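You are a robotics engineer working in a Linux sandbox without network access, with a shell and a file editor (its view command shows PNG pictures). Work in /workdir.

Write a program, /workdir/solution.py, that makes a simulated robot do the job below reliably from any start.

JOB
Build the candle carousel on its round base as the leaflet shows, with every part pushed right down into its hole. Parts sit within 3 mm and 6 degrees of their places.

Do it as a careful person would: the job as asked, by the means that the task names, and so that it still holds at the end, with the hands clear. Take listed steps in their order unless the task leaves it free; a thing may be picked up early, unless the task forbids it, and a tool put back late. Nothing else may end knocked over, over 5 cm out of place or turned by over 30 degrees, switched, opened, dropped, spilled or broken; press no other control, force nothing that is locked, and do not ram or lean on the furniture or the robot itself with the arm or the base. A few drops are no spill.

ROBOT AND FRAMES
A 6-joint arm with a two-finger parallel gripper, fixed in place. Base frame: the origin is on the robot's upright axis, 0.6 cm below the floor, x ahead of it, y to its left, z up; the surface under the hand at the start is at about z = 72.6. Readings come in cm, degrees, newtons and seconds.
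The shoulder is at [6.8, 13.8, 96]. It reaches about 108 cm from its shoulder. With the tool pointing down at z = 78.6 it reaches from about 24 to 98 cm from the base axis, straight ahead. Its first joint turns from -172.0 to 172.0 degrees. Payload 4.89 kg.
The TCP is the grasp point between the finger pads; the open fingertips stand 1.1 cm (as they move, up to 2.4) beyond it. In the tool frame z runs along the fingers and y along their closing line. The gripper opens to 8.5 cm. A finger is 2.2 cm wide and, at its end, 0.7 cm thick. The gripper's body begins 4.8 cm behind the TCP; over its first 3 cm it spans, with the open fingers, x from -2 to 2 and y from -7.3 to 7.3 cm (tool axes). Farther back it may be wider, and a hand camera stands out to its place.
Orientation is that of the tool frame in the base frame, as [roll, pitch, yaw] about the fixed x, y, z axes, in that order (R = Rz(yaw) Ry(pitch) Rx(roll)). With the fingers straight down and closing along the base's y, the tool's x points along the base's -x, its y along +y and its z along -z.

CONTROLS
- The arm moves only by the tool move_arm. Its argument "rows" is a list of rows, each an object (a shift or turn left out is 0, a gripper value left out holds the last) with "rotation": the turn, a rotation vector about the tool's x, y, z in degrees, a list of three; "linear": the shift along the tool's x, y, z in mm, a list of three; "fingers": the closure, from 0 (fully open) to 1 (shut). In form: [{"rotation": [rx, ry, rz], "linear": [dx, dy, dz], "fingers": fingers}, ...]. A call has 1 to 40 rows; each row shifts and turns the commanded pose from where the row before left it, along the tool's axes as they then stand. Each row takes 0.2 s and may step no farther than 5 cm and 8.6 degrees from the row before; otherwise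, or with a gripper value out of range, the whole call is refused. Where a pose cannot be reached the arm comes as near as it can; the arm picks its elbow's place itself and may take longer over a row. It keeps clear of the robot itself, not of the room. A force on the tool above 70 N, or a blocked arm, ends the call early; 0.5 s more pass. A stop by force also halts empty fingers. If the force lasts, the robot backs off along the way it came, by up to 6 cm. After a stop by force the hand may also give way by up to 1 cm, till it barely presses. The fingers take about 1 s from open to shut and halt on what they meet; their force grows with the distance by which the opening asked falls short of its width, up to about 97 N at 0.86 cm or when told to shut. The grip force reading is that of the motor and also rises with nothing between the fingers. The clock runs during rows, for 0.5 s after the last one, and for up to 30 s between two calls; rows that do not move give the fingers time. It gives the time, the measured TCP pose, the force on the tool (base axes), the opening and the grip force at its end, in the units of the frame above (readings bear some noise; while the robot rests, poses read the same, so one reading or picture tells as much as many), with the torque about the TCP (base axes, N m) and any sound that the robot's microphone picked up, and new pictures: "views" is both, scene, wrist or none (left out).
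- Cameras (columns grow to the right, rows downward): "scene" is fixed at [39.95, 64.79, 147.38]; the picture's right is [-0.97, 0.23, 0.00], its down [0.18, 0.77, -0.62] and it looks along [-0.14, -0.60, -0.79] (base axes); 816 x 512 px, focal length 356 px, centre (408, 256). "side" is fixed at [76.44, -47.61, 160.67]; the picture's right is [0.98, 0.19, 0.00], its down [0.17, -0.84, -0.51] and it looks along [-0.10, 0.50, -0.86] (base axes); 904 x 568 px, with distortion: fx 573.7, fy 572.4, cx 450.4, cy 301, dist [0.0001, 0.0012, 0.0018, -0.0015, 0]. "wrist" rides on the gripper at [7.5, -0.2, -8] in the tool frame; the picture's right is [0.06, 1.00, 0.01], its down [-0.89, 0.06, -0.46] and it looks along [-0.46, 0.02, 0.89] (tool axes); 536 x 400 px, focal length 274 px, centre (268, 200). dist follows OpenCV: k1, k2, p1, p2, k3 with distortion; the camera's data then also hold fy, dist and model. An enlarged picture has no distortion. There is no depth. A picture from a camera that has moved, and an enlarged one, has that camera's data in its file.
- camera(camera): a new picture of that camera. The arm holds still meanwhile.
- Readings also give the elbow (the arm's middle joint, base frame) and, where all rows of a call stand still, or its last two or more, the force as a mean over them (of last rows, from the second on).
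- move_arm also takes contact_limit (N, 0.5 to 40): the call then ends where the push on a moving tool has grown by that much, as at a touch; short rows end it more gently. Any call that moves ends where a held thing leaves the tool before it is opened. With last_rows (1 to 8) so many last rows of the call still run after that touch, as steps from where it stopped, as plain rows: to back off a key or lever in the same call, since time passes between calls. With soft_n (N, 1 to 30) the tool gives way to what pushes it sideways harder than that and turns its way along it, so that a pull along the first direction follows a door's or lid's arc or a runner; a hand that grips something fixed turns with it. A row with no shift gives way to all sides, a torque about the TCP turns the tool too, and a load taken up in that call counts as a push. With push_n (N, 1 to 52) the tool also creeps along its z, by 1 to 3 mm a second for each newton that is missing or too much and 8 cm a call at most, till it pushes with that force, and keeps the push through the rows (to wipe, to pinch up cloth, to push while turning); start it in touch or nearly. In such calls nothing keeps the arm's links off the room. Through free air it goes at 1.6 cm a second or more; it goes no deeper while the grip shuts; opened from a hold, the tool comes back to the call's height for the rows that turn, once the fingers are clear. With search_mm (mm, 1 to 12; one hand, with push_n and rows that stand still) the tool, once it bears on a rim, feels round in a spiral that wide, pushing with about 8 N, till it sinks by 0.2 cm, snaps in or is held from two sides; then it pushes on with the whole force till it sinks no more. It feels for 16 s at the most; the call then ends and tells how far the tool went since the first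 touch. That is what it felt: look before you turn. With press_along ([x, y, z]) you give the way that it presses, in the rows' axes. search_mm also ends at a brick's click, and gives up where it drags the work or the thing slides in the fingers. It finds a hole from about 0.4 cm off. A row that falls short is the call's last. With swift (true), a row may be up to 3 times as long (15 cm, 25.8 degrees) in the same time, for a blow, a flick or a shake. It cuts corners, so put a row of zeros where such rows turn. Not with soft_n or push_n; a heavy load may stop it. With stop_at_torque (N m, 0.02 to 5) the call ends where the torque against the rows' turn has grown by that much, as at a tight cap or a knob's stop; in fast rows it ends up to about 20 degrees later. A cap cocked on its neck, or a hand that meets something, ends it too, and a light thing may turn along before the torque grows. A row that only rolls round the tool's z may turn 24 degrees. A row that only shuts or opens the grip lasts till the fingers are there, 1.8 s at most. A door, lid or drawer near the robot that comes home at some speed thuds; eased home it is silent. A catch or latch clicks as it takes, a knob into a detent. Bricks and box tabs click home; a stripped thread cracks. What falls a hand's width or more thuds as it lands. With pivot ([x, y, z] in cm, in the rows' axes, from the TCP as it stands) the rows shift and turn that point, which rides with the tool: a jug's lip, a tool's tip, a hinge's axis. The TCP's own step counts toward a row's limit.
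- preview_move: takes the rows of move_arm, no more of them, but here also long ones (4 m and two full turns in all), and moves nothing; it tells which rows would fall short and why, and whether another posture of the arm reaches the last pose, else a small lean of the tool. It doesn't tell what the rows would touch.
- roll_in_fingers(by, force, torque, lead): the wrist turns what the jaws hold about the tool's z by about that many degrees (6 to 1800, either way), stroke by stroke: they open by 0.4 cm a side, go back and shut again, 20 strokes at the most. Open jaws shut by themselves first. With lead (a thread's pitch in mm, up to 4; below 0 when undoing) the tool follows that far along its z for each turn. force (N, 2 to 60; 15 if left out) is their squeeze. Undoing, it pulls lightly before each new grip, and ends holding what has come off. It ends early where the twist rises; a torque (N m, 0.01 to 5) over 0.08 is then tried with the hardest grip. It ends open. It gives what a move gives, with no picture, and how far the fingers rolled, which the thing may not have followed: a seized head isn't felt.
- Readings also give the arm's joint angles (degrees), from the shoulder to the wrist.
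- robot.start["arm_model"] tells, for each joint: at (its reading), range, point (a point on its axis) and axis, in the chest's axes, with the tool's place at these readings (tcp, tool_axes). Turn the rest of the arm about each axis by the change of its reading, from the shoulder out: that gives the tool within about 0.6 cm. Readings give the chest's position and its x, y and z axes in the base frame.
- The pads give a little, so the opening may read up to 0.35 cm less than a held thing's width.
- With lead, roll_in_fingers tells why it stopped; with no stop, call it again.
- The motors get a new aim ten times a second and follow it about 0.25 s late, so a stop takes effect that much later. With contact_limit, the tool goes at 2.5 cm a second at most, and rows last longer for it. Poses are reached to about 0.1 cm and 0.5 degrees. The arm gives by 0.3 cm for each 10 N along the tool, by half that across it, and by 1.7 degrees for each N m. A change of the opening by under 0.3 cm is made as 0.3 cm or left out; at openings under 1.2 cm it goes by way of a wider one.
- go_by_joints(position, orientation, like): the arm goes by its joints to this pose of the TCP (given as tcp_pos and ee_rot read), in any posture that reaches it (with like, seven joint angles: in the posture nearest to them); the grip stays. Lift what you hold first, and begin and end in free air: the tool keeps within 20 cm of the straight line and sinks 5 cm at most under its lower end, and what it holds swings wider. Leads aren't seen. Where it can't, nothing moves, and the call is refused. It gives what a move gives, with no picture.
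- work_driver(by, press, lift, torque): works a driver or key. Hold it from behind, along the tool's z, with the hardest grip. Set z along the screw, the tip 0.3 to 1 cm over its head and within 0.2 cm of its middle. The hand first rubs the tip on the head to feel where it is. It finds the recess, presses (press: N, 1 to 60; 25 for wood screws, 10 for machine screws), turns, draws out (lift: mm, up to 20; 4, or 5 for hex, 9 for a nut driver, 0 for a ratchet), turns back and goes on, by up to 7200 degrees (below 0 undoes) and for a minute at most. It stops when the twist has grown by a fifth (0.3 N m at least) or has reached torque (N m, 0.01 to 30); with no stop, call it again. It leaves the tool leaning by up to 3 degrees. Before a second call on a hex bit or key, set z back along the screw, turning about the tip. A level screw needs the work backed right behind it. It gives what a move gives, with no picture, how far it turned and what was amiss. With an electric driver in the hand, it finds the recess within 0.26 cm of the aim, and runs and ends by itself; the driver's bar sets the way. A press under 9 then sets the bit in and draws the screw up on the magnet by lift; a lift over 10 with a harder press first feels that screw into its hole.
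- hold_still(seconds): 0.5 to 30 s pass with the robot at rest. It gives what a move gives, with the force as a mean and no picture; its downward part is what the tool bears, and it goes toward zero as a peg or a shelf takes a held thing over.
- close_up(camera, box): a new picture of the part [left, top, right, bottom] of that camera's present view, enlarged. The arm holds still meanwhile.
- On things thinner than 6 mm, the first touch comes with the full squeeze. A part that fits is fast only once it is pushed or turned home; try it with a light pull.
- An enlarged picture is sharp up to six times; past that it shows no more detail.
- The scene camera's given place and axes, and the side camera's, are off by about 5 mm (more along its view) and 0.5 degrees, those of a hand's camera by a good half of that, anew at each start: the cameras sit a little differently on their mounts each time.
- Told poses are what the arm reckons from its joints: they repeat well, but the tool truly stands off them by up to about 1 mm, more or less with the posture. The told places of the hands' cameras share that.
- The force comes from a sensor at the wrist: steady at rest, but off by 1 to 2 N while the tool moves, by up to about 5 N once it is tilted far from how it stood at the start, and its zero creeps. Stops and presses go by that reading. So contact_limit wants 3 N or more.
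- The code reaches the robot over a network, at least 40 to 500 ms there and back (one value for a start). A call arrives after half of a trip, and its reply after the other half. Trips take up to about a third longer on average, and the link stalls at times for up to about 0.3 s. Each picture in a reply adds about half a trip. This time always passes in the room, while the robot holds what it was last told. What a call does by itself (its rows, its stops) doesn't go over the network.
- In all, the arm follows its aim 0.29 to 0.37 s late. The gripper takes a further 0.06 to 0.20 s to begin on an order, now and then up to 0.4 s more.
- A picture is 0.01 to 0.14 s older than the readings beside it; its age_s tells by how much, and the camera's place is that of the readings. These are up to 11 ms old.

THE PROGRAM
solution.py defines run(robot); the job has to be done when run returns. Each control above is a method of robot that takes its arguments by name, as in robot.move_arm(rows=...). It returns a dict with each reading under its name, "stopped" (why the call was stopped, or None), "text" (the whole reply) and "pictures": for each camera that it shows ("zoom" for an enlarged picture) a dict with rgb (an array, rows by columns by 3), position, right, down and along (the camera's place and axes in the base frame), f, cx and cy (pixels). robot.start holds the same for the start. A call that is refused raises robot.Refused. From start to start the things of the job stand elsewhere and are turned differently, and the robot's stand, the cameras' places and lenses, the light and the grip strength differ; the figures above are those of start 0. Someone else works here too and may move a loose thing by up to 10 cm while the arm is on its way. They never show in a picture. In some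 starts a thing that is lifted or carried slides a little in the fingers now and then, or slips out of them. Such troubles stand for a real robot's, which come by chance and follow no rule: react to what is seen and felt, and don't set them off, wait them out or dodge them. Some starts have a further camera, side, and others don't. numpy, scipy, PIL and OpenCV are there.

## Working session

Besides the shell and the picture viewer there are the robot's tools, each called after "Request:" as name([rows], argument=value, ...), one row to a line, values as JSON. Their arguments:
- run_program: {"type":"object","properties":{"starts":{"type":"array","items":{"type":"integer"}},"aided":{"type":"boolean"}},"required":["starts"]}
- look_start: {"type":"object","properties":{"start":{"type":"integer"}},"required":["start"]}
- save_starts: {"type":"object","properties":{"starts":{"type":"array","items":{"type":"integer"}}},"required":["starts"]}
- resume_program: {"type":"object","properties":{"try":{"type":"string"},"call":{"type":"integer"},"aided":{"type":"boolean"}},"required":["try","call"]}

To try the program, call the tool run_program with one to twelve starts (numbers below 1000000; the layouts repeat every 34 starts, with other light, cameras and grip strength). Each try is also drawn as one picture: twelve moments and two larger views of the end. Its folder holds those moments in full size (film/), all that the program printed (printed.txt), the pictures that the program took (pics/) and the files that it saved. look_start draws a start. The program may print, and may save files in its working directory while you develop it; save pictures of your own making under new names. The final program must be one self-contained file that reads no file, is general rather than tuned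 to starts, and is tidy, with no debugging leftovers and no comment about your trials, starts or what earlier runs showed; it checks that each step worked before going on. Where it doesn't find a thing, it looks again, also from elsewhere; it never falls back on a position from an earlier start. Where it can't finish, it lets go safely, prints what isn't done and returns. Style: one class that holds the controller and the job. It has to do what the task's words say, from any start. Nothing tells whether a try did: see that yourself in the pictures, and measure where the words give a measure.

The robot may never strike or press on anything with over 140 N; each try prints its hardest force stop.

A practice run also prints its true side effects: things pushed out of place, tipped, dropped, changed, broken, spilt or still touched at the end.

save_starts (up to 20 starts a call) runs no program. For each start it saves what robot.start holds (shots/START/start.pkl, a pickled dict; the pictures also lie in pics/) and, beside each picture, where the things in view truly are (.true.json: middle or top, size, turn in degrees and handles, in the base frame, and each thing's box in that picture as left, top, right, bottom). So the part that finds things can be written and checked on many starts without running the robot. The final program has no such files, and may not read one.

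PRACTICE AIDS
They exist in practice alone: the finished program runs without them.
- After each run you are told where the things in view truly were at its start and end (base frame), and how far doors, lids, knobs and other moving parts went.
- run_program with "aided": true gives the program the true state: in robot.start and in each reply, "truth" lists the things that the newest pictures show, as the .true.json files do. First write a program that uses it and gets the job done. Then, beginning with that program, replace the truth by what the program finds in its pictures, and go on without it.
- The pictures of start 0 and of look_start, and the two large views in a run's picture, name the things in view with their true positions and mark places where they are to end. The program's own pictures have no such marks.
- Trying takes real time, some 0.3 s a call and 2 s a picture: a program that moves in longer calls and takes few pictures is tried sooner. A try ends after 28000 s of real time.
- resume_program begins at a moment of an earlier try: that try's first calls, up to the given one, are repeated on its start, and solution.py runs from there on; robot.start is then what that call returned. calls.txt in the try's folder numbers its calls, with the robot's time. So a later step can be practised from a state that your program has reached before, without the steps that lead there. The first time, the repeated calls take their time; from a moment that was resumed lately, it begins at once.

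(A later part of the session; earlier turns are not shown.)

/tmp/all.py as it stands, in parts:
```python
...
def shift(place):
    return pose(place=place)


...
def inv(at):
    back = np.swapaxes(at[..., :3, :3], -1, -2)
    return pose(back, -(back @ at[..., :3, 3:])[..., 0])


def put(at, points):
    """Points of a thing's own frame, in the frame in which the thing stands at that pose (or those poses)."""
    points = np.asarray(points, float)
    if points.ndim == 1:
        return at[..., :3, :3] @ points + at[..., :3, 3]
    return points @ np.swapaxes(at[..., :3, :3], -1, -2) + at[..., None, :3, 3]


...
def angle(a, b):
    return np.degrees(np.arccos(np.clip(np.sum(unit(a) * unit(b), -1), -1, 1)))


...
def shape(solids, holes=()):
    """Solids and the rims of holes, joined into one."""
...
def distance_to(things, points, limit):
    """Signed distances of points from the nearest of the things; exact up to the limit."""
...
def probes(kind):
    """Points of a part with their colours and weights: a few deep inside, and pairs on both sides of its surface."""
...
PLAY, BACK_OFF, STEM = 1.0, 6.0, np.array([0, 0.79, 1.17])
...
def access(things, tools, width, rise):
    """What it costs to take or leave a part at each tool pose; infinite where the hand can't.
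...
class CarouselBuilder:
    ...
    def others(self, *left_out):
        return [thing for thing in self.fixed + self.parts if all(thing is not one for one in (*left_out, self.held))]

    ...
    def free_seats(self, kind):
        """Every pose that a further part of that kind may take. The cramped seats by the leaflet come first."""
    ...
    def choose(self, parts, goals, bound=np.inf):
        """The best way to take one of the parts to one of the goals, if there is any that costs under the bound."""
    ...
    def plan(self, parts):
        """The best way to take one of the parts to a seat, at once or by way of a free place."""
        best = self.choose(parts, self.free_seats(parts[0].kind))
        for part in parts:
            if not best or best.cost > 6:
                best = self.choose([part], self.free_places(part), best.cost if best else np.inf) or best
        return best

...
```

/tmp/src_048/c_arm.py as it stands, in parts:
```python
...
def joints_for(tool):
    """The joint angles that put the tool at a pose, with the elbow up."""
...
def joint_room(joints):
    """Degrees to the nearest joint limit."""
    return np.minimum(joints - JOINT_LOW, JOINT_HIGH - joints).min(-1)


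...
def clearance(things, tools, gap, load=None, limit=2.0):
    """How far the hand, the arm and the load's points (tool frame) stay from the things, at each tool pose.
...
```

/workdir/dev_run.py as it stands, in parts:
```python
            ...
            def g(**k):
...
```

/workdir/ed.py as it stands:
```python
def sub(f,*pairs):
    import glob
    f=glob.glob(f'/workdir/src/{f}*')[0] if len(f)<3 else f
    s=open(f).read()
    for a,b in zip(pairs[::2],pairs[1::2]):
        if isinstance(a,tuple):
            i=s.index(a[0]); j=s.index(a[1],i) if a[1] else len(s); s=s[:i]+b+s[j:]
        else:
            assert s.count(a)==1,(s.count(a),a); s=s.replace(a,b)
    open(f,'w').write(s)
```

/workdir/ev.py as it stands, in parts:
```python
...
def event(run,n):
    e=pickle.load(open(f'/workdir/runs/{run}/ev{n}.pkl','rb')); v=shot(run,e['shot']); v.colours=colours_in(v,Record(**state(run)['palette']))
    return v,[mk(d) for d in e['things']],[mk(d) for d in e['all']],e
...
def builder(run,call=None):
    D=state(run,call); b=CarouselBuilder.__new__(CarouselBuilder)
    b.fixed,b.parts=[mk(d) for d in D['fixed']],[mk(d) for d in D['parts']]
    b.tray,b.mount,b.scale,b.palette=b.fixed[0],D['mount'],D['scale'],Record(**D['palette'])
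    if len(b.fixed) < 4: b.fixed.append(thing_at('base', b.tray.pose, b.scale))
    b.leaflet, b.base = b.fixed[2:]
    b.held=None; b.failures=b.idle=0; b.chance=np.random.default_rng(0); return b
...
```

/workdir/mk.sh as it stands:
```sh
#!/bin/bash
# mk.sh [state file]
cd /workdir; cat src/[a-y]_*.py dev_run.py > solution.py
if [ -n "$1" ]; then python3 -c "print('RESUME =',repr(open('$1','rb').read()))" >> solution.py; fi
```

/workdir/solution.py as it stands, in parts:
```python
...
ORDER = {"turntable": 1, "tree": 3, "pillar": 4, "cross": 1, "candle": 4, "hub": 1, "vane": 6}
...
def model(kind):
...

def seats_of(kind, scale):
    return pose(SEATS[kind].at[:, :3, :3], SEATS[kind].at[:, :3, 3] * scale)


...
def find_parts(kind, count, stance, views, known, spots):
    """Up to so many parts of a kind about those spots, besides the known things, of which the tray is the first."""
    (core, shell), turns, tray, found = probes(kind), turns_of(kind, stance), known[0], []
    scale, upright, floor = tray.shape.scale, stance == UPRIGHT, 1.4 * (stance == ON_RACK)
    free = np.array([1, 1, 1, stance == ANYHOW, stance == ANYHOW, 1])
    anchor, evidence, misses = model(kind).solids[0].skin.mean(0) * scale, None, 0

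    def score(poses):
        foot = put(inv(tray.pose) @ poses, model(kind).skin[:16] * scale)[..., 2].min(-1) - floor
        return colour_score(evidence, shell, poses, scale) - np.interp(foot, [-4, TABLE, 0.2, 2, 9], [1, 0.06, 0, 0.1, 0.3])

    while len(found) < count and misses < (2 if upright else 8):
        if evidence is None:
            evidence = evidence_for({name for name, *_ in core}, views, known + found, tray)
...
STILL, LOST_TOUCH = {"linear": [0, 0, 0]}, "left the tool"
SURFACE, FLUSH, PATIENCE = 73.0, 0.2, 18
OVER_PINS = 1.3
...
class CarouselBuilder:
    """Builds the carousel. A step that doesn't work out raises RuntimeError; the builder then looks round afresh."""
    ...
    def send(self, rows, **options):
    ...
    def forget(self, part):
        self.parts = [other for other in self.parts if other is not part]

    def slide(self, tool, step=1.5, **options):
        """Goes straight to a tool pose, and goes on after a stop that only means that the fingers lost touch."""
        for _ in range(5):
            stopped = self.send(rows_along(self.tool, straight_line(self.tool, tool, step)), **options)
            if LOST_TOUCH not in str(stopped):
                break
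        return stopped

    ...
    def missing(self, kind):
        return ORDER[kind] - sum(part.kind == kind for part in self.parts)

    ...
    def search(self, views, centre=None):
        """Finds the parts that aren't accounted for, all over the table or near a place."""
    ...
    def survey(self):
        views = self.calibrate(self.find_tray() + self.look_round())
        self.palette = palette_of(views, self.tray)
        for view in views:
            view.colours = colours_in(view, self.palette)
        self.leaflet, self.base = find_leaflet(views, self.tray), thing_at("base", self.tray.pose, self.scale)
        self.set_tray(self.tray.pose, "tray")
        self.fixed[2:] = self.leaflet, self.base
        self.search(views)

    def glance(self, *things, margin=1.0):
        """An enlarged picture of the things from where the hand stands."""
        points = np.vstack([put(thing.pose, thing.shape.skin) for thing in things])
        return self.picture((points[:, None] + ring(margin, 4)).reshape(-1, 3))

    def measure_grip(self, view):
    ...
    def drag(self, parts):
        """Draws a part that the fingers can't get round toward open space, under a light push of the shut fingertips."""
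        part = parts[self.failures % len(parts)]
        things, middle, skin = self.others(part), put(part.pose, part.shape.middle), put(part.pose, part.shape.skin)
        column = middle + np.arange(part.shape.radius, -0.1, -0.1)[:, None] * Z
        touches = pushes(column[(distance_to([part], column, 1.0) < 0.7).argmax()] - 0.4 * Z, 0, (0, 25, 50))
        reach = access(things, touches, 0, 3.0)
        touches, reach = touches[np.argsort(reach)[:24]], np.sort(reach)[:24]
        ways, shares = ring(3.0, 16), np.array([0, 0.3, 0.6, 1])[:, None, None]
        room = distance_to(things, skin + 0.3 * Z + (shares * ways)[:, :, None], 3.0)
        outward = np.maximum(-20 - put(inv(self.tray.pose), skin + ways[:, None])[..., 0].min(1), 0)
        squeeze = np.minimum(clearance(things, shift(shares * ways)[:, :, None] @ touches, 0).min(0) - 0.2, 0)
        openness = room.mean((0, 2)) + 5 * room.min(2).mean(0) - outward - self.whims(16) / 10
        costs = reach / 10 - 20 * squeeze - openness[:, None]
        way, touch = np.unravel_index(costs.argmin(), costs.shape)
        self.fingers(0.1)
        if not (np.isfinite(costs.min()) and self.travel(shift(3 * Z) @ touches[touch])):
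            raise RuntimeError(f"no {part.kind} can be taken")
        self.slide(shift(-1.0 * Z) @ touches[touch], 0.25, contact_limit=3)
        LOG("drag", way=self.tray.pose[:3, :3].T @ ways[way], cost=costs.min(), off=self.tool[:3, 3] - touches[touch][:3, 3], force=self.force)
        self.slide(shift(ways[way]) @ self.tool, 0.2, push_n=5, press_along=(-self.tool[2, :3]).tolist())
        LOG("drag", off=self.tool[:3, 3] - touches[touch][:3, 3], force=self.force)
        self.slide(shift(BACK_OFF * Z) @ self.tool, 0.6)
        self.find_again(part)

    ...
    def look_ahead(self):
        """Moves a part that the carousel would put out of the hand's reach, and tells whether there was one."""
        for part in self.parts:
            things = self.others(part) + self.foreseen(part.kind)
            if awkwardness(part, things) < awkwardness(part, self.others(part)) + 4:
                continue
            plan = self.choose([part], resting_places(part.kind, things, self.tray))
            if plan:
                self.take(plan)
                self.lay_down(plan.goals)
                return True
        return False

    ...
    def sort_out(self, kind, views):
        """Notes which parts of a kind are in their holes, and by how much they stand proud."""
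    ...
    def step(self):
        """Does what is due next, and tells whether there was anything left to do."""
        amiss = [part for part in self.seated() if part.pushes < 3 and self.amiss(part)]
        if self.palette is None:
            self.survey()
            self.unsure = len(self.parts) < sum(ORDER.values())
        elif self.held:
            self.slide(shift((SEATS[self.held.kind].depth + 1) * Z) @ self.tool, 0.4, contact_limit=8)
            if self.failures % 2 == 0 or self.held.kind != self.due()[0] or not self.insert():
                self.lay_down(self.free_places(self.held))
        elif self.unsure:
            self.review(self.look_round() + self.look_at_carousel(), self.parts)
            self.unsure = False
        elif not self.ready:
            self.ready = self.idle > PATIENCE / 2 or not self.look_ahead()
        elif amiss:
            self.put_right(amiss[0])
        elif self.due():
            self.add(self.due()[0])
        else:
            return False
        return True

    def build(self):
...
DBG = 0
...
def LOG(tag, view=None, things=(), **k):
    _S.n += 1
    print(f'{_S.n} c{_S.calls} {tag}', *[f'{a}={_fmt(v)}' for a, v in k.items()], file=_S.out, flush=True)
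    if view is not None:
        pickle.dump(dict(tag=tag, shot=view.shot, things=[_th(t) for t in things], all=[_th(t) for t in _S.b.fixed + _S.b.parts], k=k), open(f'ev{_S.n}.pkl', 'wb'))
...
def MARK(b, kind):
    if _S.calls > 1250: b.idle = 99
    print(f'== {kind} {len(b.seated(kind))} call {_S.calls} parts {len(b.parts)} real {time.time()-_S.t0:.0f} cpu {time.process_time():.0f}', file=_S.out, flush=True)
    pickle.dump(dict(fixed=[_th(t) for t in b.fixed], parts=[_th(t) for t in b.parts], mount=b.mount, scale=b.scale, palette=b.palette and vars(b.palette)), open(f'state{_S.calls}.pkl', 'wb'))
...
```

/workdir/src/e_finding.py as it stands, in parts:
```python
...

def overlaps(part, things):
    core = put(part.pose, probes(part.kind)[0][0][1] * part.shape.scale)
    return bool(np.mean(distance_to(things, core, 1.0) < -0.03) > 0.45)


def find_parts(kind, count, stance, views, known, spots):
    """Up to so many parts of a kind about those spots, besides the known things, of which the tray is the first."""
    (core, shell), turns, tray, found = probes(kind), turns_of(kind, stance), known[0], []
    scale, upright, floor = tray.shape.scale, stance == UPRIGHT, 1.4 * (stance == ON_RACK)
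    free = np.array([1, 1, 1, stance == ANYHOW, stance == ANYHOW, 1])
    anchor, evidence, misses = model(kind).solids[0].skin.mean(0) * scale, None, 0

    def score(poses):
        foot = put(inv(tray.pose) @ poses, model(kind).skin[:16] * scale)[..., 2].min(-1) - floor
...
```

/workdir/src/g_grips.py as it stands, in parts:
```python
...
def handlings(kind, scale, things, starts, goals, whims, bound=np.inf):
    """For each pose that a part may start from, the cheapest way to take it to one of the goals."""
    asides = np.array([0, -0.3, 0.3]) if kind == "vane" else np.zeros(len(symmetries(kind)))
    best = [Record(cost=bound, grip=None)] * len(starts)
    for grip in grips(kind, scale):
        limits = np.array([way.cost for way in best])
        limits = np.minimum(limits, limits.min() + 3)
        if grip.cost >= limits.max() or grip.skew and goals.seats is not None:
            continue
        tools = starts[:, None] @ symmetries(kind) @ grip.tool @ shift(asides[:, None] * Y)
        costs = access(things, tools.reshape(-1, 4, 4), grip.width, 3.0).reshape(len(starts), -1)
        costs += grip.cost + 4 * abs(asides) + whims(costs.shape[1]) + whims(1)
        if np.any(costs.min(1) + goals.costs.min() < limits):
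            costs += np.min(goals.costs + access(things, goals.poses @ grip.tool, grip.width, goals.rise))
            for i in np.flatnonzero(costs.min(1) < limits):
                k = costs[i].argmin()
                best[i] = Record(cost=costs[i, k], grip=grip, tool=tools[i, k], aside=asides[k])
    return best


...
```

View /workdir/v/a.png

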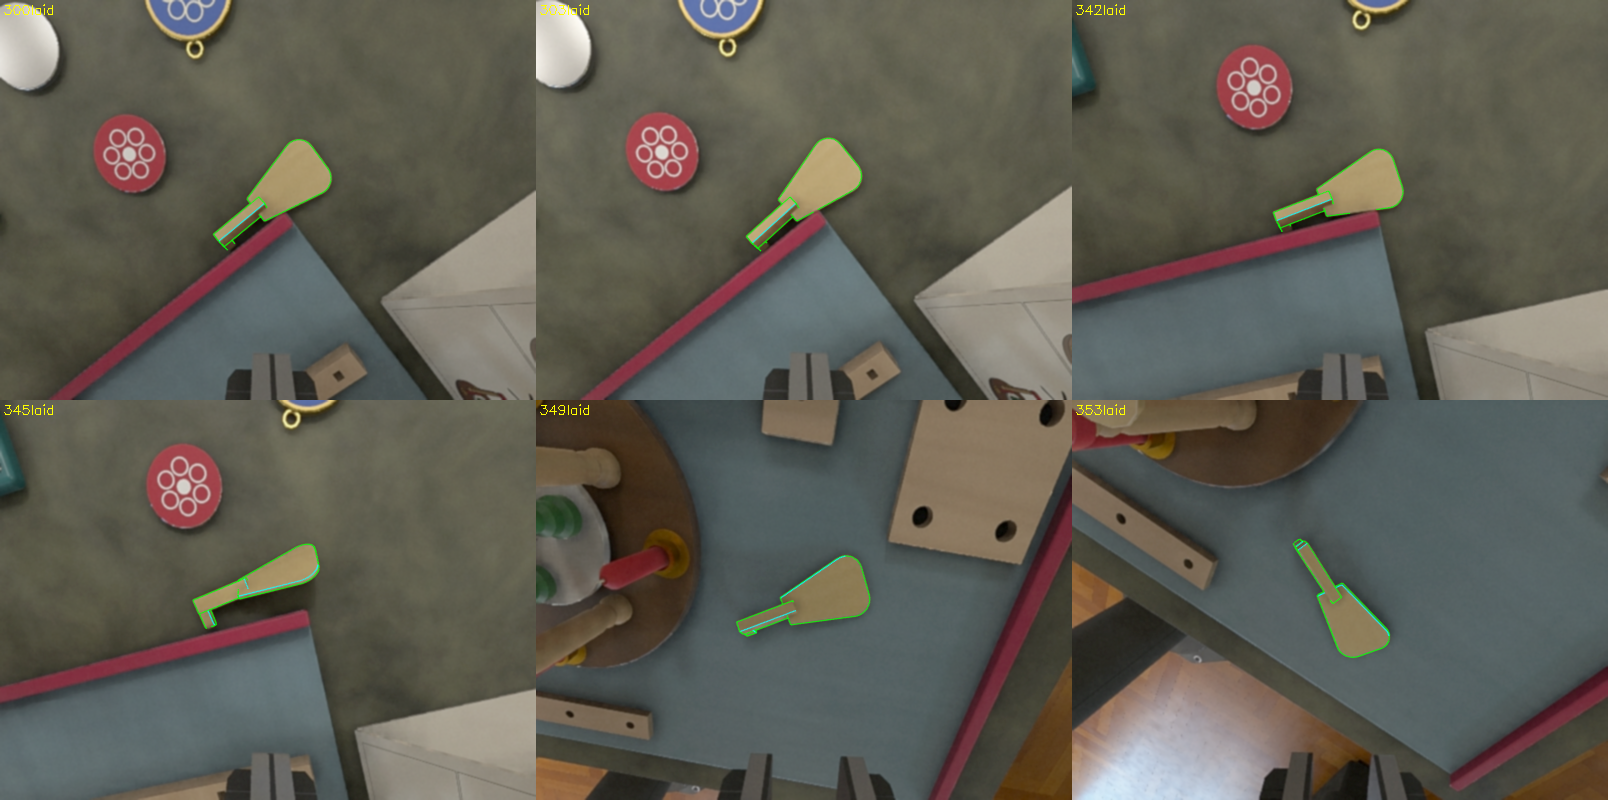

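```bash
cd /workdir && cat src/c_arm.py; cat > q82.py <<'E'
from ev import *
for run,c,n in (('048_start7029',937,352),('048_start7004',629,304)):
    b=builder(run,c); v,th,al,e=event(run,n); part=[p for p in b.parts if p.kind=='vane' and p.seat is None][0]
    grip=inv(v.tool)@th[0].pose; g=b.free_seats('vane'); tools=g.poses@inv(grip)
    print(run,'gap',v.gap,'tool in part',inv(grip)[:3,3],inv(grip)[:3,2],inv(grip)[:3,0], 'seat in tray',(inv(b.tray.pose)@g.poses)[0,:3,:4].T)
    t=shift(0.15*Z)@tools
    print('access',access(b.others(part),t,v.gap,g.rise),'joint',joint_room(joints_for(t)),joints_for(t))
    for o in b.others(part):
        r=[clearance([o],shift(up*Z)@t@shift(-back*Z),v.gap+PLAY*(back>0),limit=0.8)[0] for back,up in [(0,0),(0.01,0),(2,0),(6,0),(0,3)]]
        if min(r)<0.5: print('  ',o.kind,np.round(r,2))
E
OMP_NUM_THREADS=1 python3 q82.py
```

```text
# ---------------------------------------------------------------- the arm

FULL_GAP = 8.52
SHOULDER, UPPER_ARM, FOREARM, SIDESTEP, WRIST, HAND = np.array([6.0, 0.0, 96.0]), 42.5, 39.2, 13.4, 10.0, 24.2
JOINT_LOW, JOINT_HIGH = np.array([-110, -60, 14, -55, 25, -168]), np.array([110, 105, 150, 262, 155, 168])


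def joints_for(tool):
    """The joint angles that put the tool at a pose, with the elbow up."""
    x, z = tool[..., :3, 0], tool[..., :3, 2]
    wrist = tool[..., :3, 3] - HAND * z - SHOULDER
    first = np.arctan2(wrist[..., 1], wrist[..., 0]) - np.arcsin(
        SIDESTEP / np.maximum(np.hypot(wrist[..., 0], wrist[..., 1]), SIDESTEP))
    ahead = np.stack([np.cos(first), np.sin(first), 0 * first], -1)
    left = np.cross(Z, ahead)
    link = unit(np.cross(z, left))
    knee = wrist - WRIST * link
    out, up = np.sum(knee * ahead, -1), knee[..., 2]
    third = np.arccos(np.clip((out ** 2 + up ** 2 - UPPER_ARM ** 2 - FOREARM ** 2) / (2 * UPPER_ARM * FOREARM), -1, 1))
    second = np.arctan2(out, up) - np.arctan2(FOREARM * np.sin(third), UPPER_ARM + FOREARM * np.cos(third))
    fourth = second + third + np.pi / 2 - np.arctan2(np.sum(link * ahead, -1), link[..., 2])
    fourth = (fourth + 1.35) % (2 * np.pi) - 1.35
    fifth = np.arccos(np.clip(np.sum(z * left, -1), -1, 1))
    sixth = np.arctan2(np.sum(np.cross(x, link) * z, -1), -np.sum(link * x, -1))
    return np.degrees(np.stack([first, second, third, fourth, fifth, sixth], -1))


def joint_room(joints):
    """Degrees to the nearest joint limit."""
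    return np.minimum(joints - JOINT_LOW, JOINT_HIGH - joints).min(-1)


def arm_at(joints):
    """The tool's pose at those joint angles, and points along the arm's links."""
    first, second, third, fourth, fifth, sixth = np.moveaxis(np.radians(joints), -1, 0)[..., None]
    ahead, left = np.cos(first) * X + np.sin(first) * Y, np.cos(first) * Y - np.sin(first) * X
    leaning = lambda by: np.sin(by) * ahead + np.cos(by) * Z
    elbow = SHOULDER + UPPER_ARM * leaning(second)
    knee = elbow + FOREARM * leaning(second + third)
    link = leaning(second + third + np.pi / 2 - fourth)
    wrist = knee + SIDESTEP * left + WRIST * link
    z = np.cos(fifth) * left + np.sin(fifth) * np.cross(left, link)
    x = -np.cos(sixth) * link - np.sin(sixth) * np.cross(z, link)
    points = [elbow + (knee - elbow) * share for share in (0.2, 0.4, 0.6, 0.8, 1)]
    points += [knee + 7 * left, wrist - 12 * link, wrist - 6 * link, wrist - 2 * z, wrist + 4 * z]
    return pose(np.stack([x, np.cross(z, x), z], -1), wrist + HAND * z), np.stack(points, -2)


def fingertip(gap):
    """How far the fingertips stand beyond the TCP."""
    return np.sqrt(5.7 ** 2 - (gap / 2 - 0.55) ** 2) - 3.3


def closure(gap):
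    return float(np.clip(1 - gap / FULL_GAP, 0, 1))


def ball_grid(xs, first, last, count, radius):
    """Balls (x, y, z, radius) at each x, along a line between two points (y, z)."""
    return [(x, y, z, radius) for x in xs for y, z in np.linspace(first, last, count)]


@lru_cache(None)
def finger_balls(gap):
    """Balls that fill the fingers at that opening, in the tool's frame."""
    half, tip = gap / 2, fingertip(gap)
    joint = (np.interp(gap, [0, 2.5, 8.5], [5.7, 6.1, 6.45]), np.interp(gap, [0, 2.5, 8.5], [-6.5, -7.2, -9]))
    balls = np.array(
        ball_grid(np.linspace(-0.8, 0.8, 4), (half + 0.33, tip - 0.3), (half + 0.33, tip - 3.5), 8, 0.33)
        + ball_grid(np.linspace(-0.98, 0.98, 5), (half + 0.12, tip - 0.12), (half + 0.53, tip - 0.12), 2, 0.12)
        + ball_grid((-0.98, 0.98), (half + 0.12, tip - 0.55), (half + 0.12, tip - 3.7), 8, 0.12)
        + ball_grid((-0.3, 0.3), (half + 0.8, tip - 1.2), (half + 0.8, tip - 4.0), 4, 0.55)
        + ball_grid((-1.3, 0, 1.3), (half + 0.75, tip - 4.6), (1.3, -8), 5, 0.7)
        + ball_grid((-1.1, 0, 1.1), (half + 2.35, tip - 5.1), joint, 5, 0.8))
    return np.vstack([balls, balls * [1, -1, 1, 1]])


@lru_cache(None)
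def hand_balls(gap):
    """Balls that fill the whole hand with its camera."""
    return np.vstack([finger_balls(gap), ball_grid((-0.6, 0.6), (-1.2, -6.6), (1.2, -6.6), 2, 1.8),
                      ball_grid((0,), (-4.2, -9), (4.2, -9), 5, 2.3), ball_grid((0,), (0, -12), (0, -18), 4, 4.3),
                      ball_grid((-3.9,), (-1.3, -9.5), (1.3, -9.5), 2, 1.9),
                      ball_grid((-3.9,), (-1.3, -11.5), (1.3, -11.5), 2, 1.9),
                      [(8.1, 0, -9.9, 2.2), (5.4, 0, -11.5, 2.0), (7.5, 0, -12.3, 1.8), (2.2, 0, -9.3, 1.8)]])


def clearance(things, tools, gap, load=None, limit=2.0):
    """How far the hand, the arm and the load's points (tool frame) stay from the things, at each tool pose.

    Whatever lies farther from the fingertips counts as somewhat larger than it is.
    """
    balls = hand_balls(round(gap, 1))
    points, radii = balls[:, :3], balls[:, 3] + np.interp(balls[:, 2], [-12, -1.5], [0.6, 0])
    if load is not None:
        points, radii = np.vstack([points, load]), np.r_[radii, np.zeros(len(load))]
    links = arm_at(joints_for(tools))[1]
    points, radii = np.concatenate([put(tools, points), links], -2), np.r_[radii, np.full(links.shape[-2], 6.5)]
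    return (distance_to(things, points, radii + limit) - radii).min(-1)


def joint_line(start, end, step, degrees):
    """Tool poses along a straight line between two sets of joint angles, no farther apart than that."""
    shares = np.linspace(0, 1, 41)
    poses = arm_at(start + (end - start) * shares[:, None])[0]
    hops = inv(poses[:-1]) @ poses[1:]
    run = np.r_[0, np.cumsum(np.maximum(np.linalg.norm(hops[:, :3, 3], axis=1) / step,
                                        np.degrees(np.linalg.norm(rotvec(hops), axis=1)) / degrees) + 1e-9)]
    shares = np.interp(np.linspace(0, run[-1], int(run[-1]) + 2)[1:], run, shares)
    return arm_at(start + (end - start) * shares[:, None])[0]


def straight_line(start, end, step, degrees=4.0):
    way, twist = end[:3, 3] - start[:3, 3], rotvec(inv(start) @ end)
    count = int(max(np.linalg.norm(way) / step, np.degrees(np.linalg.norm(twist)) / degrees)) + 1
    shares = np.arange(1, count + 1)[:, None] / count
    return shift(way * shares) @ start @ pose(spin(twist * shares))


def routes(things, start, end, gap, load):
    """Clear ways between two tool poses as lists of joint angles, low and short ones first."""
    ends = np.stack([start, end])
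    first, last = joints_for(ends)
    free = clearance(things, ends, gap, load)
    chance, lowest = np.random.default_rng(0), ends[:, 2, 3].min()

    def raised(tool, level, aside=0.0):
        moved = shift(max(level - tool[2, 3], 0) * Z + aside * chance.normal(size=3) * [1, 1, 0.3]) @ tool
        joints = joints_for(moved) + aside * chance.normal(size=6) * [0, 0, 0, 1, 1, 2]
        return np.clip(joints, JOINT_LOW + [0, 0, 10, 0, 0, 0], JOINT_HIGH)

    def clear(a, b, sag, overlap):
        poses = joint_line(a, b, 0.4, 1.4)
        gone = poses[:, None, :3, 3] - ends[:, :3, 3]
        checked = (np.arange(len(poses)) % 3 == 0) | (np.linalg.norm(gone, axis=2) < 4 - 2 * free).any(1)
        poses, gone = poses[checked], gone[checked]
        wanted = np.minimum((free + 0.12 * np.linalg.norm(gone, axis=2)).min(1), 1.8) - 0.3
        wanted = np.maximum(wanted, -overlap - (np.linalg.norm(gone, axis=2).min(1) < 0.7))
        if sag:
            sunk = shift(-np.clip(np.linalg.norm(gone[..., :2], axis=2).min(1)[:, None] - 2, 0, sag) * Z) @ poses
            if np.any(distance_to(things, put(sunk, load), 2.0).min(1) < wanted):
                return False
        return np.all(clearance(things, poses, gap, load) >= wanted)

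    plain = [[]] + [[raised(tool, lowest + rise) for tool in ends] for rise in range(4, 44, 4)]
    winding = [[raised(tool, lowest + rise, 7.0) for tool in ends] for rise in np.tile(np.linspace(5, 40, 30), 3)]
    # A load may slide or tip in the fingers, so it is carried higher than it needs to be where that can be done.
    sags = [0] if load is None else [4.0, 0]
    for sag, overlap, vias in [*product(sags, [0.15], plain), *product([0], [np.inf], plain + winding)]:
        stops = [first, *vias, last]
        if all(clear(a, b, sag, overlap) for a, b in zip(stops, stops[1:])):
            yield stops


def rows_along(start, poses):
    """The rows of move_arm that lead from a tool pose through those that follow."""
    hops = inv(np.concatenate([start[None], poses[:-1]])) @ poses
    return [{"linear": (10 * hop[:3, 3]).tolist(), "rotation": np.degrees(rotvec(hop)).tolist()} for hop in hops]
048_start7029 gap 0.76 tool in part [2.063 0.045 2.658] [-0.077 -0.017 -0.997] [-0.997 -0.005  0.077] seat in tray [[-0.882  0.471  0.019]
 [-0.471 -0.882  0.012]
 [ 0.022  0.001  1.   ]
 [-1.184  0.684 20.978]]
access [inf] joint [-9.397] [[  17.164   30.641   77.209  111.152   89.87  -177.397]]
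048_start7004 gap 0.76 tool in part [1.386 0.038 2.618] [ 0.253 -0.01  -0.967] [-0.967 -0.007 -0.253] seat in tray [[-0.886  0.464 -0.001]
 [-0.464 -0.886  0.011]
 [ 0.004  0.01   1.   ]
 [-1.372  0.572 20.986]]
access [inf] joint [-0.538] [[ -7.365  25.867  80.639  92.172  92.939 168.538]]
   hub [0.31 0.4  0.8  0.8  0.8 ]
```

```bash
cd /workdir && python3 - <<'E'
from ed import sub
sub('g',
'''        if grip.cost >= limits.max() or grip.skew and goals.seats is not None:
            continue
''','''        held, cost = grip.tool, grip.cost
        if grip.skew and goals.seats is not None:
            held, cost = (grip.square.tool, cost + 5) if grip.square and grip.skew < 50 else (held, np.inf)
        if cost >= limits.max():
            continue
''',
"costs += grip.cost + 4 * abs(asides)","costs += cost + 4 * abs(asides)",
"access(things, goals.poses @ grip.tool, grip.width, goals.rise))","access(things, goals.poses @ held, grip.width, goals.rise))")
sub('e',
('def overlaps(part, things):','def find_parts'),
'''def overlaps(part, things):
    """Whether a part lies within the things, or is one of the parts in their holes seen once more."""
    core, middle = put(part.pose, probes(part.kind)[0][0][1] * part.shape.scale), put(part.pose, part.shape.middle)
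    fellows = [thing for thing in things if thing.kind == part.kind and thing.seat is not None]
    return (any(np.linalg.norm(put(fellow.pose, part.shape.middle) - middle) < 1.2 for fellow in fellows)
            or bool(np.mean(distance_to(things, core, 1.0) < -0.03) > 0.45))


''')
E
cat > q83.py <<'E'
from ev import *
for run,c in (('048_start7029',937),('048_start7029',963),('048_start7029',910),('048_start7029',621),('048_start7004',629)):
    try: b=builder(run,c)
    except Exception as e: b=builder(run,966)
    L=[p for p in b.parts if p.kind=='vane' and p.seat is None]
    for nm,p in (('direct',b.choose(L,b.free_seats('vane'))),('plan',b.plan(L))):
        print(run,c,nm,p and ('%.1f'%p.cost,p.grip.skew,p.goals.seats is not None,'tilt %.0f'%angle(p.tool[:3,2],-Z),p.grip.tool[:3,0]))
E
OMP_NUM_THREADS=1 python3 q83.py
```

```text
048_start7029 937 direct ('9.4', np.float64(24.99999999999999), True, 'tilt 11', array([1., 0., 0.]))
048_start7029 937 plan ('7.2', np.float64(24.99999999999999), False, 'tilt 11', array([-1.,  0., -0.]))
048_start7029 963 direct ('4.9', np.float64(0.0), True, 'tilt 31', array([1., 0., 0.]))
048_start7029 963 plan ('4.9', np.float64(0.0), True, 'tilt 31', array([1., 0., 0.]))
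048_start7029 910 direct None
048_start7029 910 plan ('13.8', np.float64(89.99999999999999), False, 'tilt 11', array([-1.,  0., -0.]))
048_start7029 621 direct None
048_start7029 621 plan None
048_start7004 629 direct ('11.0', np.float64(24.99999999999999), True, 'tilt 6', array([ 0.94 , -0.145,  0.31 ]))
048_start7004 629 plan ('9.5', np.float64(24.99999999999999), False, 'tilt 6', array([-0.94 ,  0.145, -0.31 ]))
```

```bash
cd /workdir && python3 - <<'E'
from ed import sub
sub('g',"(grip.square.tool, cost + 5)","(grip.square.tool, cost + 2.5)")
sub('n',
'''        things, middle, skin = self.others(part), put(part.pose, part.shape.middle), put(part.pose, part.shape.skin)
''','''        things, skin = self.others(part), put(part.pose, part.shape.skin)
        middle = put(part.pose, part.shape.middle if self.idle % 3 == 2 else bulk_of(part.kind) * self.scale)
''',
'''        self.slide(shift(ways[way]) @ self.tool, 0.2, push_n=5, press_along=(-self.tool[2, :3]).tolist())
''','''        lightly = {"push_n": 5, "press_along": (-self.tool[2, :3]).tolist()}
        self.send([STILL] * 5, **lightly)
        self.slide(shift(ways[way]) @ self.tool, 0.2, **lightly)
''',
'''        self.search(views)
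        for part in faint:
            if self.missing(part.kind):
                self.parts.append(part)
        for kind in ORDER:
            self.sort_out(kind, views)
''','''        for part in self.parts:
            if part.seat is None and overlaps(part, [other for other in self.others(part) if other.kind == part.kind]):
                self.forget(part)
        self.search(views)
        for part in faint:
            if self.missing(part.kind):
                self.parts.append(part)
        for kind in ORDER:
            self.sort_out(kind, views)
''',
"self.ready = self.idle > PATIENCE / 2 or","self.ready = self.idle > PATIENCE / 3 or")
sub('m',"73.0, 0.2, 18","73.0, 0.2, 27")
sub('e',"model(kind).solids[0].skin.mean(0) * scale, None, 0","bulk_of(kind) * scale, None, 0")
sub('b','def seats_of(kind, scale):','''def bulk_of(kind):
    """The middle of a part's main body."""
    return model(kind).solids[0].skin.mean(0)


def seats_of(kind, scale):''')
E
./mk.sh runs/048_start7029/state621.pkl; cat >> solution.py <<'E'
def EXP(b):
    b.ready=True; b.build()
E
```

```text
(no output)
```

Request:
resume_program(try="048_start7029", call=621, aided=true)

```text
start 7029: the program ran to its end; ended at 1414 s after 112 calls; force stops 0; side effects: none; picture: runs/049_start7029/film.png
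truly, at the start (base frame, cm): carousel turntable middle [91.2, 29.0, 83.1], turned -109.0 degrees; small turned tree middle [42.1, 35.5, 75.2], turned 29.0 degrees; small turned tree middle [60.7, 40.3, 76.1], turned 2.0 degrees; small turned tree middle [59.1, 21.9, 76.1], turned 3.0 degrees; turned pillar middle [93.1, 19.3, 81.1], turned -68.0 degrees; turned pillar middle [97.6, 23.4, 81.1], turned -95.0 degrees; turned pillar middle [96.7, 15.4, 81.1], turned -108.0 degrees; turned pillar middle [101.1, 19.5, 81.1], turned 137.0 degrees; carousel cross middle [80.8, 7.7, 73.6], turned 158.0 degrees; thin candle middle [50.3, 38.5, 77.0], turned -115.0 degrees; thin candle middle [54.8, 39.6, 77.0], turned 174.0 degrees; thin candle middle [66.2, 49.9, 77.0], turned -22.0 degrees; thin candle middle [70.8, 51.1, 77.0], turned -122.0 degrees; vane hub middle [68.9, 17.3, 75.2], turned 24.0 degrees; wooden vane middle [33.7, 47.5, 74.4], turned -38.0 degrees; wooden vane middle [46.9, 47.2, 75.3], turned 132.0 degrees
truly, at the end (base frame, cm): carousel turntable middle [72.5, 34.6, 83.7], turned -46.0 degrees; small turned tree middle [70.3, 32.4, 78.3], turned -62.0 degrees; small turned tree middle [71.7, 37.6, 78.3], turned -59.0 degrees; small turned tree middle [75.5, 33.7, 78.3], turned 113.0 degrees; turned pillar middle [72.8, 41.1, 81.1], turned 39.0 degrees; turned pillar middle [65.9, 34.8, 81.1], turned -124.0 degrees; turned pillar middle [79.0, 34.2, 81.1], turned -74.0 degrees; turned pillar middle [72.2, 28.0, 81.1], turned -169.0 degrees; carousel cross middle [72.5, 34.5, 87.7], turned 178.0 degrees; thin candle middle [66.6, 40.9, 78.7], turned 118.0 degrees; thin candle middle [66.1, 28.7, 78.7], turned 99.0 degrees; thin candle middle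 [78.2, 28.2, 78.7], turned -28.0 degrees; thin candle middle [78.9, 40.3, 78.7], turned -133.0 degrees; vane hub middle [72.5, 34.6, 93.7], turned 14.0 degrees; wooden vane middle [70.9, 28.7, 94.2], turned -106.0 degrees; wooden vane middle [76.7, 30.2, 94.2], turned -46.0 degrees
The carousel is built.
```

```bash
cd /workdir && grep -v "review kind" runs/049_start7029/log.txt | cut -c1-200; python3 lg.py 048_start6038 | cut -c1-330 | tail -32
```

```text
== vane 5 call 1 parts 20 real 1306 cpu 2
1 c5 drag way=[1.02 2.82 0.00] cost=-2.27 off=[0.03 0.10 -0.10] force=[0.40 -0.30 1.70]
2 c7 drag off=[-1.00 2.79 -0.39] force=[1.30 -1.50 3.60]
3 c20 laid parts=20 moved=0.23
== vane 5 call 20 parts 20 real 1345 cpu 9
4 c24 before support=0.76 move=[-0.05 -0.01 0.00] tilt=31.04 cost=12.45 skew=25.00 grip=[1.78 -0.54 1.24] axis=[-0.58 0.42 -0.69]
5 c27 shut error=[-0.02 0.07 0.00] gap=0.10 force=[0.31 -0.27 1.57] squeeze=56.80
6 c29 grip slid=False support=[0.35 0.57] move=[-0.00 0.07 -0.00] turn=[0.42 -2.11 -4.01]
7 c47 laid parts=20 moved=0.44
== vane 5 call 47 parts 20 real 1407 cpu 17
8 c51 before support=0.80 move=[-0.04 -0.01 0.00] tilt=10.76 cost=7.03 skew=25.00 grip=[1.88 -0.24 2.32] axis=[-0.00 0.42 -0.91]
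9 c54 shut error=[-0.05 -0.07 -0.35] gap=-0.41 force=[-0.15 -0.37 5.24] squeeze=56.90
10 c56 grip slid=False support=[0.38 0.62] move=[0.17 -0.02 0.00] turn=[0.09 -3.99 0.37]
11 c73 laid parts=20 moved=0.39
== vane 5 call 73 parts 20 real 1460 cpu 24
12 c78 before support=0.76 move=[-0.02 -0.04 0.00] tilt=31.05 cost=4.86 skew=0.00 grip=[-1.25 -0.00 2.88] axis=[0.00 -0.00 -1.00]
13 c81 shut error=[-0.01 -0.02 -0.01] gap=-0.00 force=[-0.96 -1.70 0.66] squeeze=56.40
14 c83 grip slid=False support=[0.68 0.68] move=[0.02 -0.06 -0.00] turn=[-0.06 0.06 0.03]
15 c86 grip slid=False support=[0.73 0.75] move=[-0.06 0.01 -0.00] turn=[0.01 -1.06 0.01]
16 c88 holder support=0.44 samples=27 move=[-0.09 0.01 0.00] turn=[0.08 0.06 -0.06]
17 c88 grip slid=False support=[0.76 0.76] move=[0.01 0.03 0.00] turn=[0.01 -0.02 -0.02]
18 c91 down nudge=[0.00 0.00 0.00] off=[0.02 -0.03 -1.16] force=[-0.29 -0.28 0.58]
19 c92 push off=[-0.05 -0.04 0.03] force=[-0.67 -0.80 5.05]
20 c93 push off=[-0.02 -0.04 0.02] force=[-0.69 -0.96 6.33]
21 c94 ease off=0.03 force=[0.01 -0.58 0.68]
22 c97 holder support=0.54 samples=72 move=[0.01 -0.01 0.01] turn=[0.02 0.14 3.93]
23 c97 seated support=[0.85] off=[0.05 -0.09 0.03] turn=[0.22 3.96 -3.68]
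45 c109 sorted proud=tu0.01 ca0.07 ca0.12 ca0.14 ca0.06 cr0.05 tr-0.01 tr0.02 tr-0.00 hu-0.01 va0.05 va0.01 va0.05 va0.01 va0.02 pi0.04 pi0.04 pi0.05 pi0.07 va0.01 parts=20
== None 20 call 109 parts 20 real 1579 cpu 54
== None 20 call 112 parts 20 real 1593 cpu 54
TRUTH tu0 tr0 tr0 tr0 pi0 pi0 pi0 pi0 cr0 ca1 ca0 ca1 ca1 hu1 va3 va4
turn0 c77
turn0 c77 #1 t30 $0.7 d-1.26 p-0.03/8 s0.83 #14 SORT n1 
tree0 c111 #15 t20 $1.8 d-0.69 p-0.06/6 s0.70
tree1 c134 #27 t20 $1.8 d-0.69 p-0.08/7 p-0.08/9 s0.68
tree2 c158 #40 t20 $1.8 d-0.68 p-0.07/7 p-0.09/8 s0.66 #58 SORT n4 
pill0 c195 #59 t20 $0.3 d-0.22 d-0.28 67 c215 NOTE pull=[0.41 -0.06 -2.57] p0.94/13 p0.43/19 p-0.16/20 p-0.79/20 SLID#73[-0.48, -0.05, -1.65] s0.45
pill1 c225 #76 t20 $0.3 d-0.24 d-0.31 84 c245 NOTE pull=[0.31 0.01 -3.06] p0.89/13 p0.33/19 p-0.34/20 s0.34
pill2 c253 #91 t20 $0.3 d-0.21 d-0.58 p0.54/15 p0.54/17 p0.02/21 p-0.31/24 s0.61
pill3 c279 #106 t20 $0.5 d-0.23 d-0.29 114 c300 NOTE pull=[-0.17 0.14 -3.06] p0.80/13 p0.79/17 p0.06/19 p-0.64/21 SLID#120[-0.43, -0.0, -1.46] s0.49 #132 SORT n8 pi0.92 pi0.91 pi0.90
cros0 c322 133 c323 NOTE top=2.02 down=0.92 p0.86/22 p0.70/36 p0.66/39 p0.03/45 p0.03/51 139 c335 NOTE stopped=stopped in row 3: the held thing left the tool; the commanded pose is now the measured o #150 SORT n8 pi0.91 pi0.89
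cros0 c349 151 c350 NOTE top=2.13 down=0.91 p0.88/23 p0.78/36 p0.75/38 p0.02/44 p0.02/52 158 c363 NOTE stopped=stopped in row 4: the held thing left the tool; the commanded pose is now the measured o #168 SORT n8 pi0.90
cros0 c376 169 c377 NOTE top=2.06 down=0.90 p0.82/20 p0.84/26 p0.21/35 173 c387 NOTE stopped=stopped in row 5: the held thing left the tool; the commanded pose is now the measured o p0.45/38 p-0.03/30 p-0.07/49 178 c391 NOTE stopped=stopped in row 7: the held thing left the tool; the commanded pose is now the measured o 180 c404
cros0 c404 #190 t0 $1.3 SLID#193[0.2, 0.02, 0.3] d-0.34 p5.52/19 p2.09/21 SLID#201[0.18, -0.04, 0.06] 202 c435 NOTE stayed=0.21 lifted=0.10 203 c436 TROUBLE what=the cross isn't seen in the fingers
cros0 c436 low:cross0.10 #225 SORT n9 pi0.15 cr5.09
cand0 c502 #226 t1 $0.0 p5.08/12 p2.43/19 SLID#231[-1.39, -0.07, -1.76] 235 c522 NOTE stayed=0.56 lifted=0.23 236 c524 NOTE move=[-0.16 0.01 -0.00] turn=[-2.26 -1.55 -1.18] 237 c525 NOTE top=0.61 down=4.58 p3.84/20 p2.47/24 p1.30/25 p0.32/30 p0.21/38 p0.11/37 p0.11/38 #256 SORT n9 pi0.14
cand0 c552 #257 t20 $0.3 d-0.36 d-1.19 p0.12/14 p0.12/16 s0.59
cand1 c576 #270 t20 $0.3 d-0.43 d-1.32 p0.09/13 p0.09/16 s0.54
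cand2 c600 #283 t20 $0.3 d-0.36 d-1.16 p0.11/15 p0.11/17 s0.54
cand3 c624 #296 t20 $0.3 d-0.54 d-1.10 p0.11/13 p0.11/16 s0.55 #323 SORT n13 ca0.15
hub0 c660 #324 t1 $0.6 d-1.67 p-0.00/12 s0.70 #350 SORT n14 
vane0 c695 #351 t48 $7.5 SLID#353[-0.03, -0.03, 0.36] d-1.29 p-0.12/5 p-0.12/6 s0.78
vane1 c718 #363 t3 $2.2 d-1.05 p0.07/6 p0.07/7 s0.67
vane2 c741 #375 t3 $2.7 d-1.20 p-0.00/6 s0.65
vane3 c763 #386 t3 $2.6 d-1.20 p-0.06/6 p-0.09/7 s0.68
vane4 c787 #398 t3 $2.8 d-1.21 p-0.04/6 p-0.04/7 s0.63
vane5 c812 #410 t31 $8.9 413 c823 NOTE stopped=stopped in row 21: the held thing left the tool; the commanded pose is now the measured  414 c824 TROUBLE what=the vane slipped out of the fingers
vane5 c824 #435 SORT n19 pi0.15
vane5 c914 #436 t12 $27.7 skew45.00 439 c941 laid parts=20 moved=0.76
vane5 c941 #440 t51 $20.4 skew90.00 443 c967 laid parts=20 moved=8.50
vane5 c967 #444 t36 $6.2 d-1.31 p-0.12/6 s0.81 #476 SORT n20 pi0.15
None20 c1001 parts 20 real 2408 cpu 339
None20 c1004 parts 20 real 2421 cpu 340
```

```bash
cd /workdir && cat > mkfinal.py <<'E'
import glob,re,sys
out=[]
for f in sorted(glob.glob('/workdir/src/[a-y]_*.py')):
    out+=[l for l in open(f) if not re.match(r'\s*(LOG\(|MARK\(|DBG and)',l)]
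s=''.join(out)+'\n\ndef run(robot):\n    CarouselBuilder(robot).build()\n'
assert not re.search(r'\b(LOG|MARK|DBG|_S)\b',s)
open(sys.argv[1] if len(sys.argv)>1 else '/workdir/solution.py','w').write(s)
E
python3 mkfinal.py /tmp/final.py; wc /tmp/final.py; python3 -m pyflakes /tmp/final.py 2>&1 | head; awk 'length>120 {print FNR": "length": "$0}' /tmp/final.py | wc -l;  awk 'length>120 {print $0}' /tmp/final.py; sed -n 1,60p src/e_finding.py
```

```text
  2019  13554 110833 /tmp/final.py
python3.13: No module named pyflakes
25
                      turned("wood", [(0.2, 0), (0.35, 0.2), (0.35, 0.7)]), turned("brown", [(0.74, 0.7), (0.74, 1.3)])])
            "brown": over(r - g, (brown[0] - brown[1]) * 0.45, 0.05) * (1 - red) * (1 - over(light, wood.mean() - 0.15, 0.2)),
                    mask = masks.setdefault("print" if thing.kind == "leaflet" else s.colour, np.zeros(view.size[::-1], np.uint8))
        table = cv2.fillConvexPoly(0 * free, cv2.convexHull(pixels[depth > 2].astype(np.int32)), 1) if any(depth > 2) else 0 * free
        trials = (shift(steps[..., :3] @ axes.T) @ about(put(poses, centre)[:, None], pose(spin(steps[..., 3:] @ axes.T)))
    return [view for view in views if framed(view, project(view, put(thing.pose, thing.shape.skin[:20]))[0]).mean() > 0.3]
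            values += list(pick(view.colours[COLOURS.index(name)], pixels)[framed(view, pixels) & past_fingers(view, points)] / 255)
        return colour_score(evidence, shell, poses, scale) - np.interp(foot, [-4, TABLE, 0.2, 2, 9], [1, 0.06, 0, 0.1, 0.3])
            crowd = (np.linalg.norm(spots[seeds[:1500], None] - spots[seeds[:1500]], axis=2) < 1.6) @ values[seeds[:1500]] ** 3
            "pillar": ([hold(10 * Z, 1.8), hold(12.9 * Z, 1.8, 0.3), hold(7.5 * Z, 1.8, 0.5)], 20, (1.7, 1.1, 0.6, 0.2)),
            cost = spot.cost + 2 * (1 - depth / depths[0]) + (abs(wrap(lean - best_lean)) / 30 + roll / 90) / (1 + skew / 15)
        hidden = np.array([1 - in_sight(self.others(*subjects), marks, target + way * distance).mean() for way in sides])
        tools = shift(target + ways * distance * far[:, None]) @ swing(ray, -ways) @ turn(ray, roll) @ shift(-self.lens[:3, 3])
            self.fixed[2:] = [thing_at("unseen", at)] + [thing_at("leaflet", at @ shift([19, y, 0]), 1.1) for y in (-12, 12)]
            stayed, lifted = (fit(trial, [view], self.others(cross), 0.8, (0.1, 0.5, 0.05, 1, 1, 5), level[:3, :3]).support
        room = [clearance(self.others(self.tray, self.base), shift(np.outer([1, 2, 3], way)) @ self.tool, self.gap, self.load(), 0.1)
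        """Whether the held part has stopped in a tight hole, where it yields to a push and resists a pull, or on the rim."""
        costs = (access(self.others(), shift(0.6 * Z) @ tools, gap, BACK_OFF) + (angle(tools[:, :3, 2], -Z) + askew) / 10
        """Whether a part in its hole stands proud or leans. Whether the hub is cocked shows in the full wheel of vanes."""
        """Draws a part that the fingers can't get round toward open space, under a light push of the shut fingertips."""
        height = max([put(part.pose, part.shape.skin)[:, 2].max() - self.tray.pose[2, 3] for part in self.seated()] + [4])
            inner, outer = (evidence("brown", put(starts, ring(radius, 36, 0, BASE_TOP) * self.scale)) for radius in (10.3, 12))
            trials += [tried(start @ turn(Z, yaw), 1.5) for start in (self.base.pose, starts[(inner - outer).sum(1).argmax()])
        stayed, moved = (fit(trial, views, self.seated(), reach, ON_TABLE).support for trial, reach in zip(trials, (0.3, 1.5)))
            fits = [(fit(trial, near, self.others(part), 0.9 if trial is trials[0] else 0.5), trial) for trial in trials]


# ---------------------------------------------------------------- finding things

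UPRIGHT, ANYHOW, ON_RACK = range(3)


def finger_mask(view):
    """Where the hand hides the view."""
    mask = np.zeros(view.size[::-1], np.uint8)
    if view.tool is not None:
        balls = finger_balls(round(view.gap, 1))
        pixels, depth = project(view, put(view.tool, balls[:, :3]))
        for pixel, radius in zip(pixels.astype(int), (1.5 * balls[:, 3] + 0.1) * view.f / depth):
            cv2.circle(mask, pixel.tolist(), int(radius), 1, -1)
        mask[max(int(project(view, put(view.tool, -3.5 * Z))[0][1]), 0):] = 1
    return mask


def match_tray(views, height):
    """The tray's rough pose from the pattern of its cool and warm colours, and how well that fits."""
    grid = np.stack(np.meshgrid(np.arange(-20, 151), np.arange(-100, 101), [height], indexing="ij"), -1)[:, :, 0]
    total, count = np.zeros((2, *grid.shape[:2]), np.float32)
    for view in views:
        pixels, depth = project(view, grid)
        smooth = np.log(cv2.GaussianBlur(view.image, (0, 0), 1.5) + 8)
        seen = (framed(view, pixels) & (depth > 5) & (pick(finger_mask(view), pixels) == 0)).astype(np.float32)
        cool = np.clip(pick(smooth[..., 2] - smooth[..., 0], pixels), -0.4, 0.4) * seen
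        cool -= cv2.GaussianBlur(cool, (0, 0), 4) / (cv2.GaussianBlur(seen, (0, 0), 4) + 1e-6)
        total += np.clip(cool, -0.2, 0.2) * seen
        count += seen
    plan = total / np.maximum(count, 1)
    cells = np.stack(np.meshgrid(np.arange(-46, 47), np.arange(-46, 47), [0.0], indexing="ij"), -1)[:, :, 0]
    fixtures, best = [thing_at("kit", np.eye(4), 0.96)], (-1, None)
    for yaw in range(0, 360, 3):
        own = put(turn(Z, -yaw), cells)
        outside = distance_to(fixtures, own - 0.4 * Z, 5.0)
        blue = (outside < 0) & (distance_to(fixtures, own + 0.5 * Z, 1.0) > 0)
        pattern = blue - cv2.GaussianBlur(blue.astype(np.float32), (0, 0), 4)
        pattern = (np.clip(pattern, -0.3, 0.3) * (outside < 4)).astype(np.float32)
        scores = cv2.matchTemplate(plan, pattern, cv2.TM_CCORR) / np.abs(pattern).sum() / 0.2
        i, j = np.unravel_index(scores.argmax(), scores.shape)
        if scores[i, j] > best[0]:
            best = scores[i, j], shift(grid[i + 46, j + 46]) @ turn(Z, yaw)
    return best


def palette_of(views, tray):
    """How the bare table, the racks and the base look in this light (logarithms of red, green and blue)."""
    line = np.linspace(-1, 1, 25)[:, None]
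    spots = {"table": np.vstack([line * 30 * Y + [19, 0, TABLE], line * 15 * X + [0, 40, TABLE]]),
             "wood": line * 15 * X + [-2, 22.75, 2.2], "brown": ring(5, 24, 0, BASE_TOP)}
    palette = {}
    for name, points in spots.items():
        pixels = [project(view, put(tray.pose, points * tray.shape.scale))[0] for view in views]
        palette[name] = np.median(np.log(np.vstack([pick(view.image, own)[framed(view, own)]
                                                    for view, own in zip(views, pixels)]) + 4), 0)
    return Record(**palette)
```

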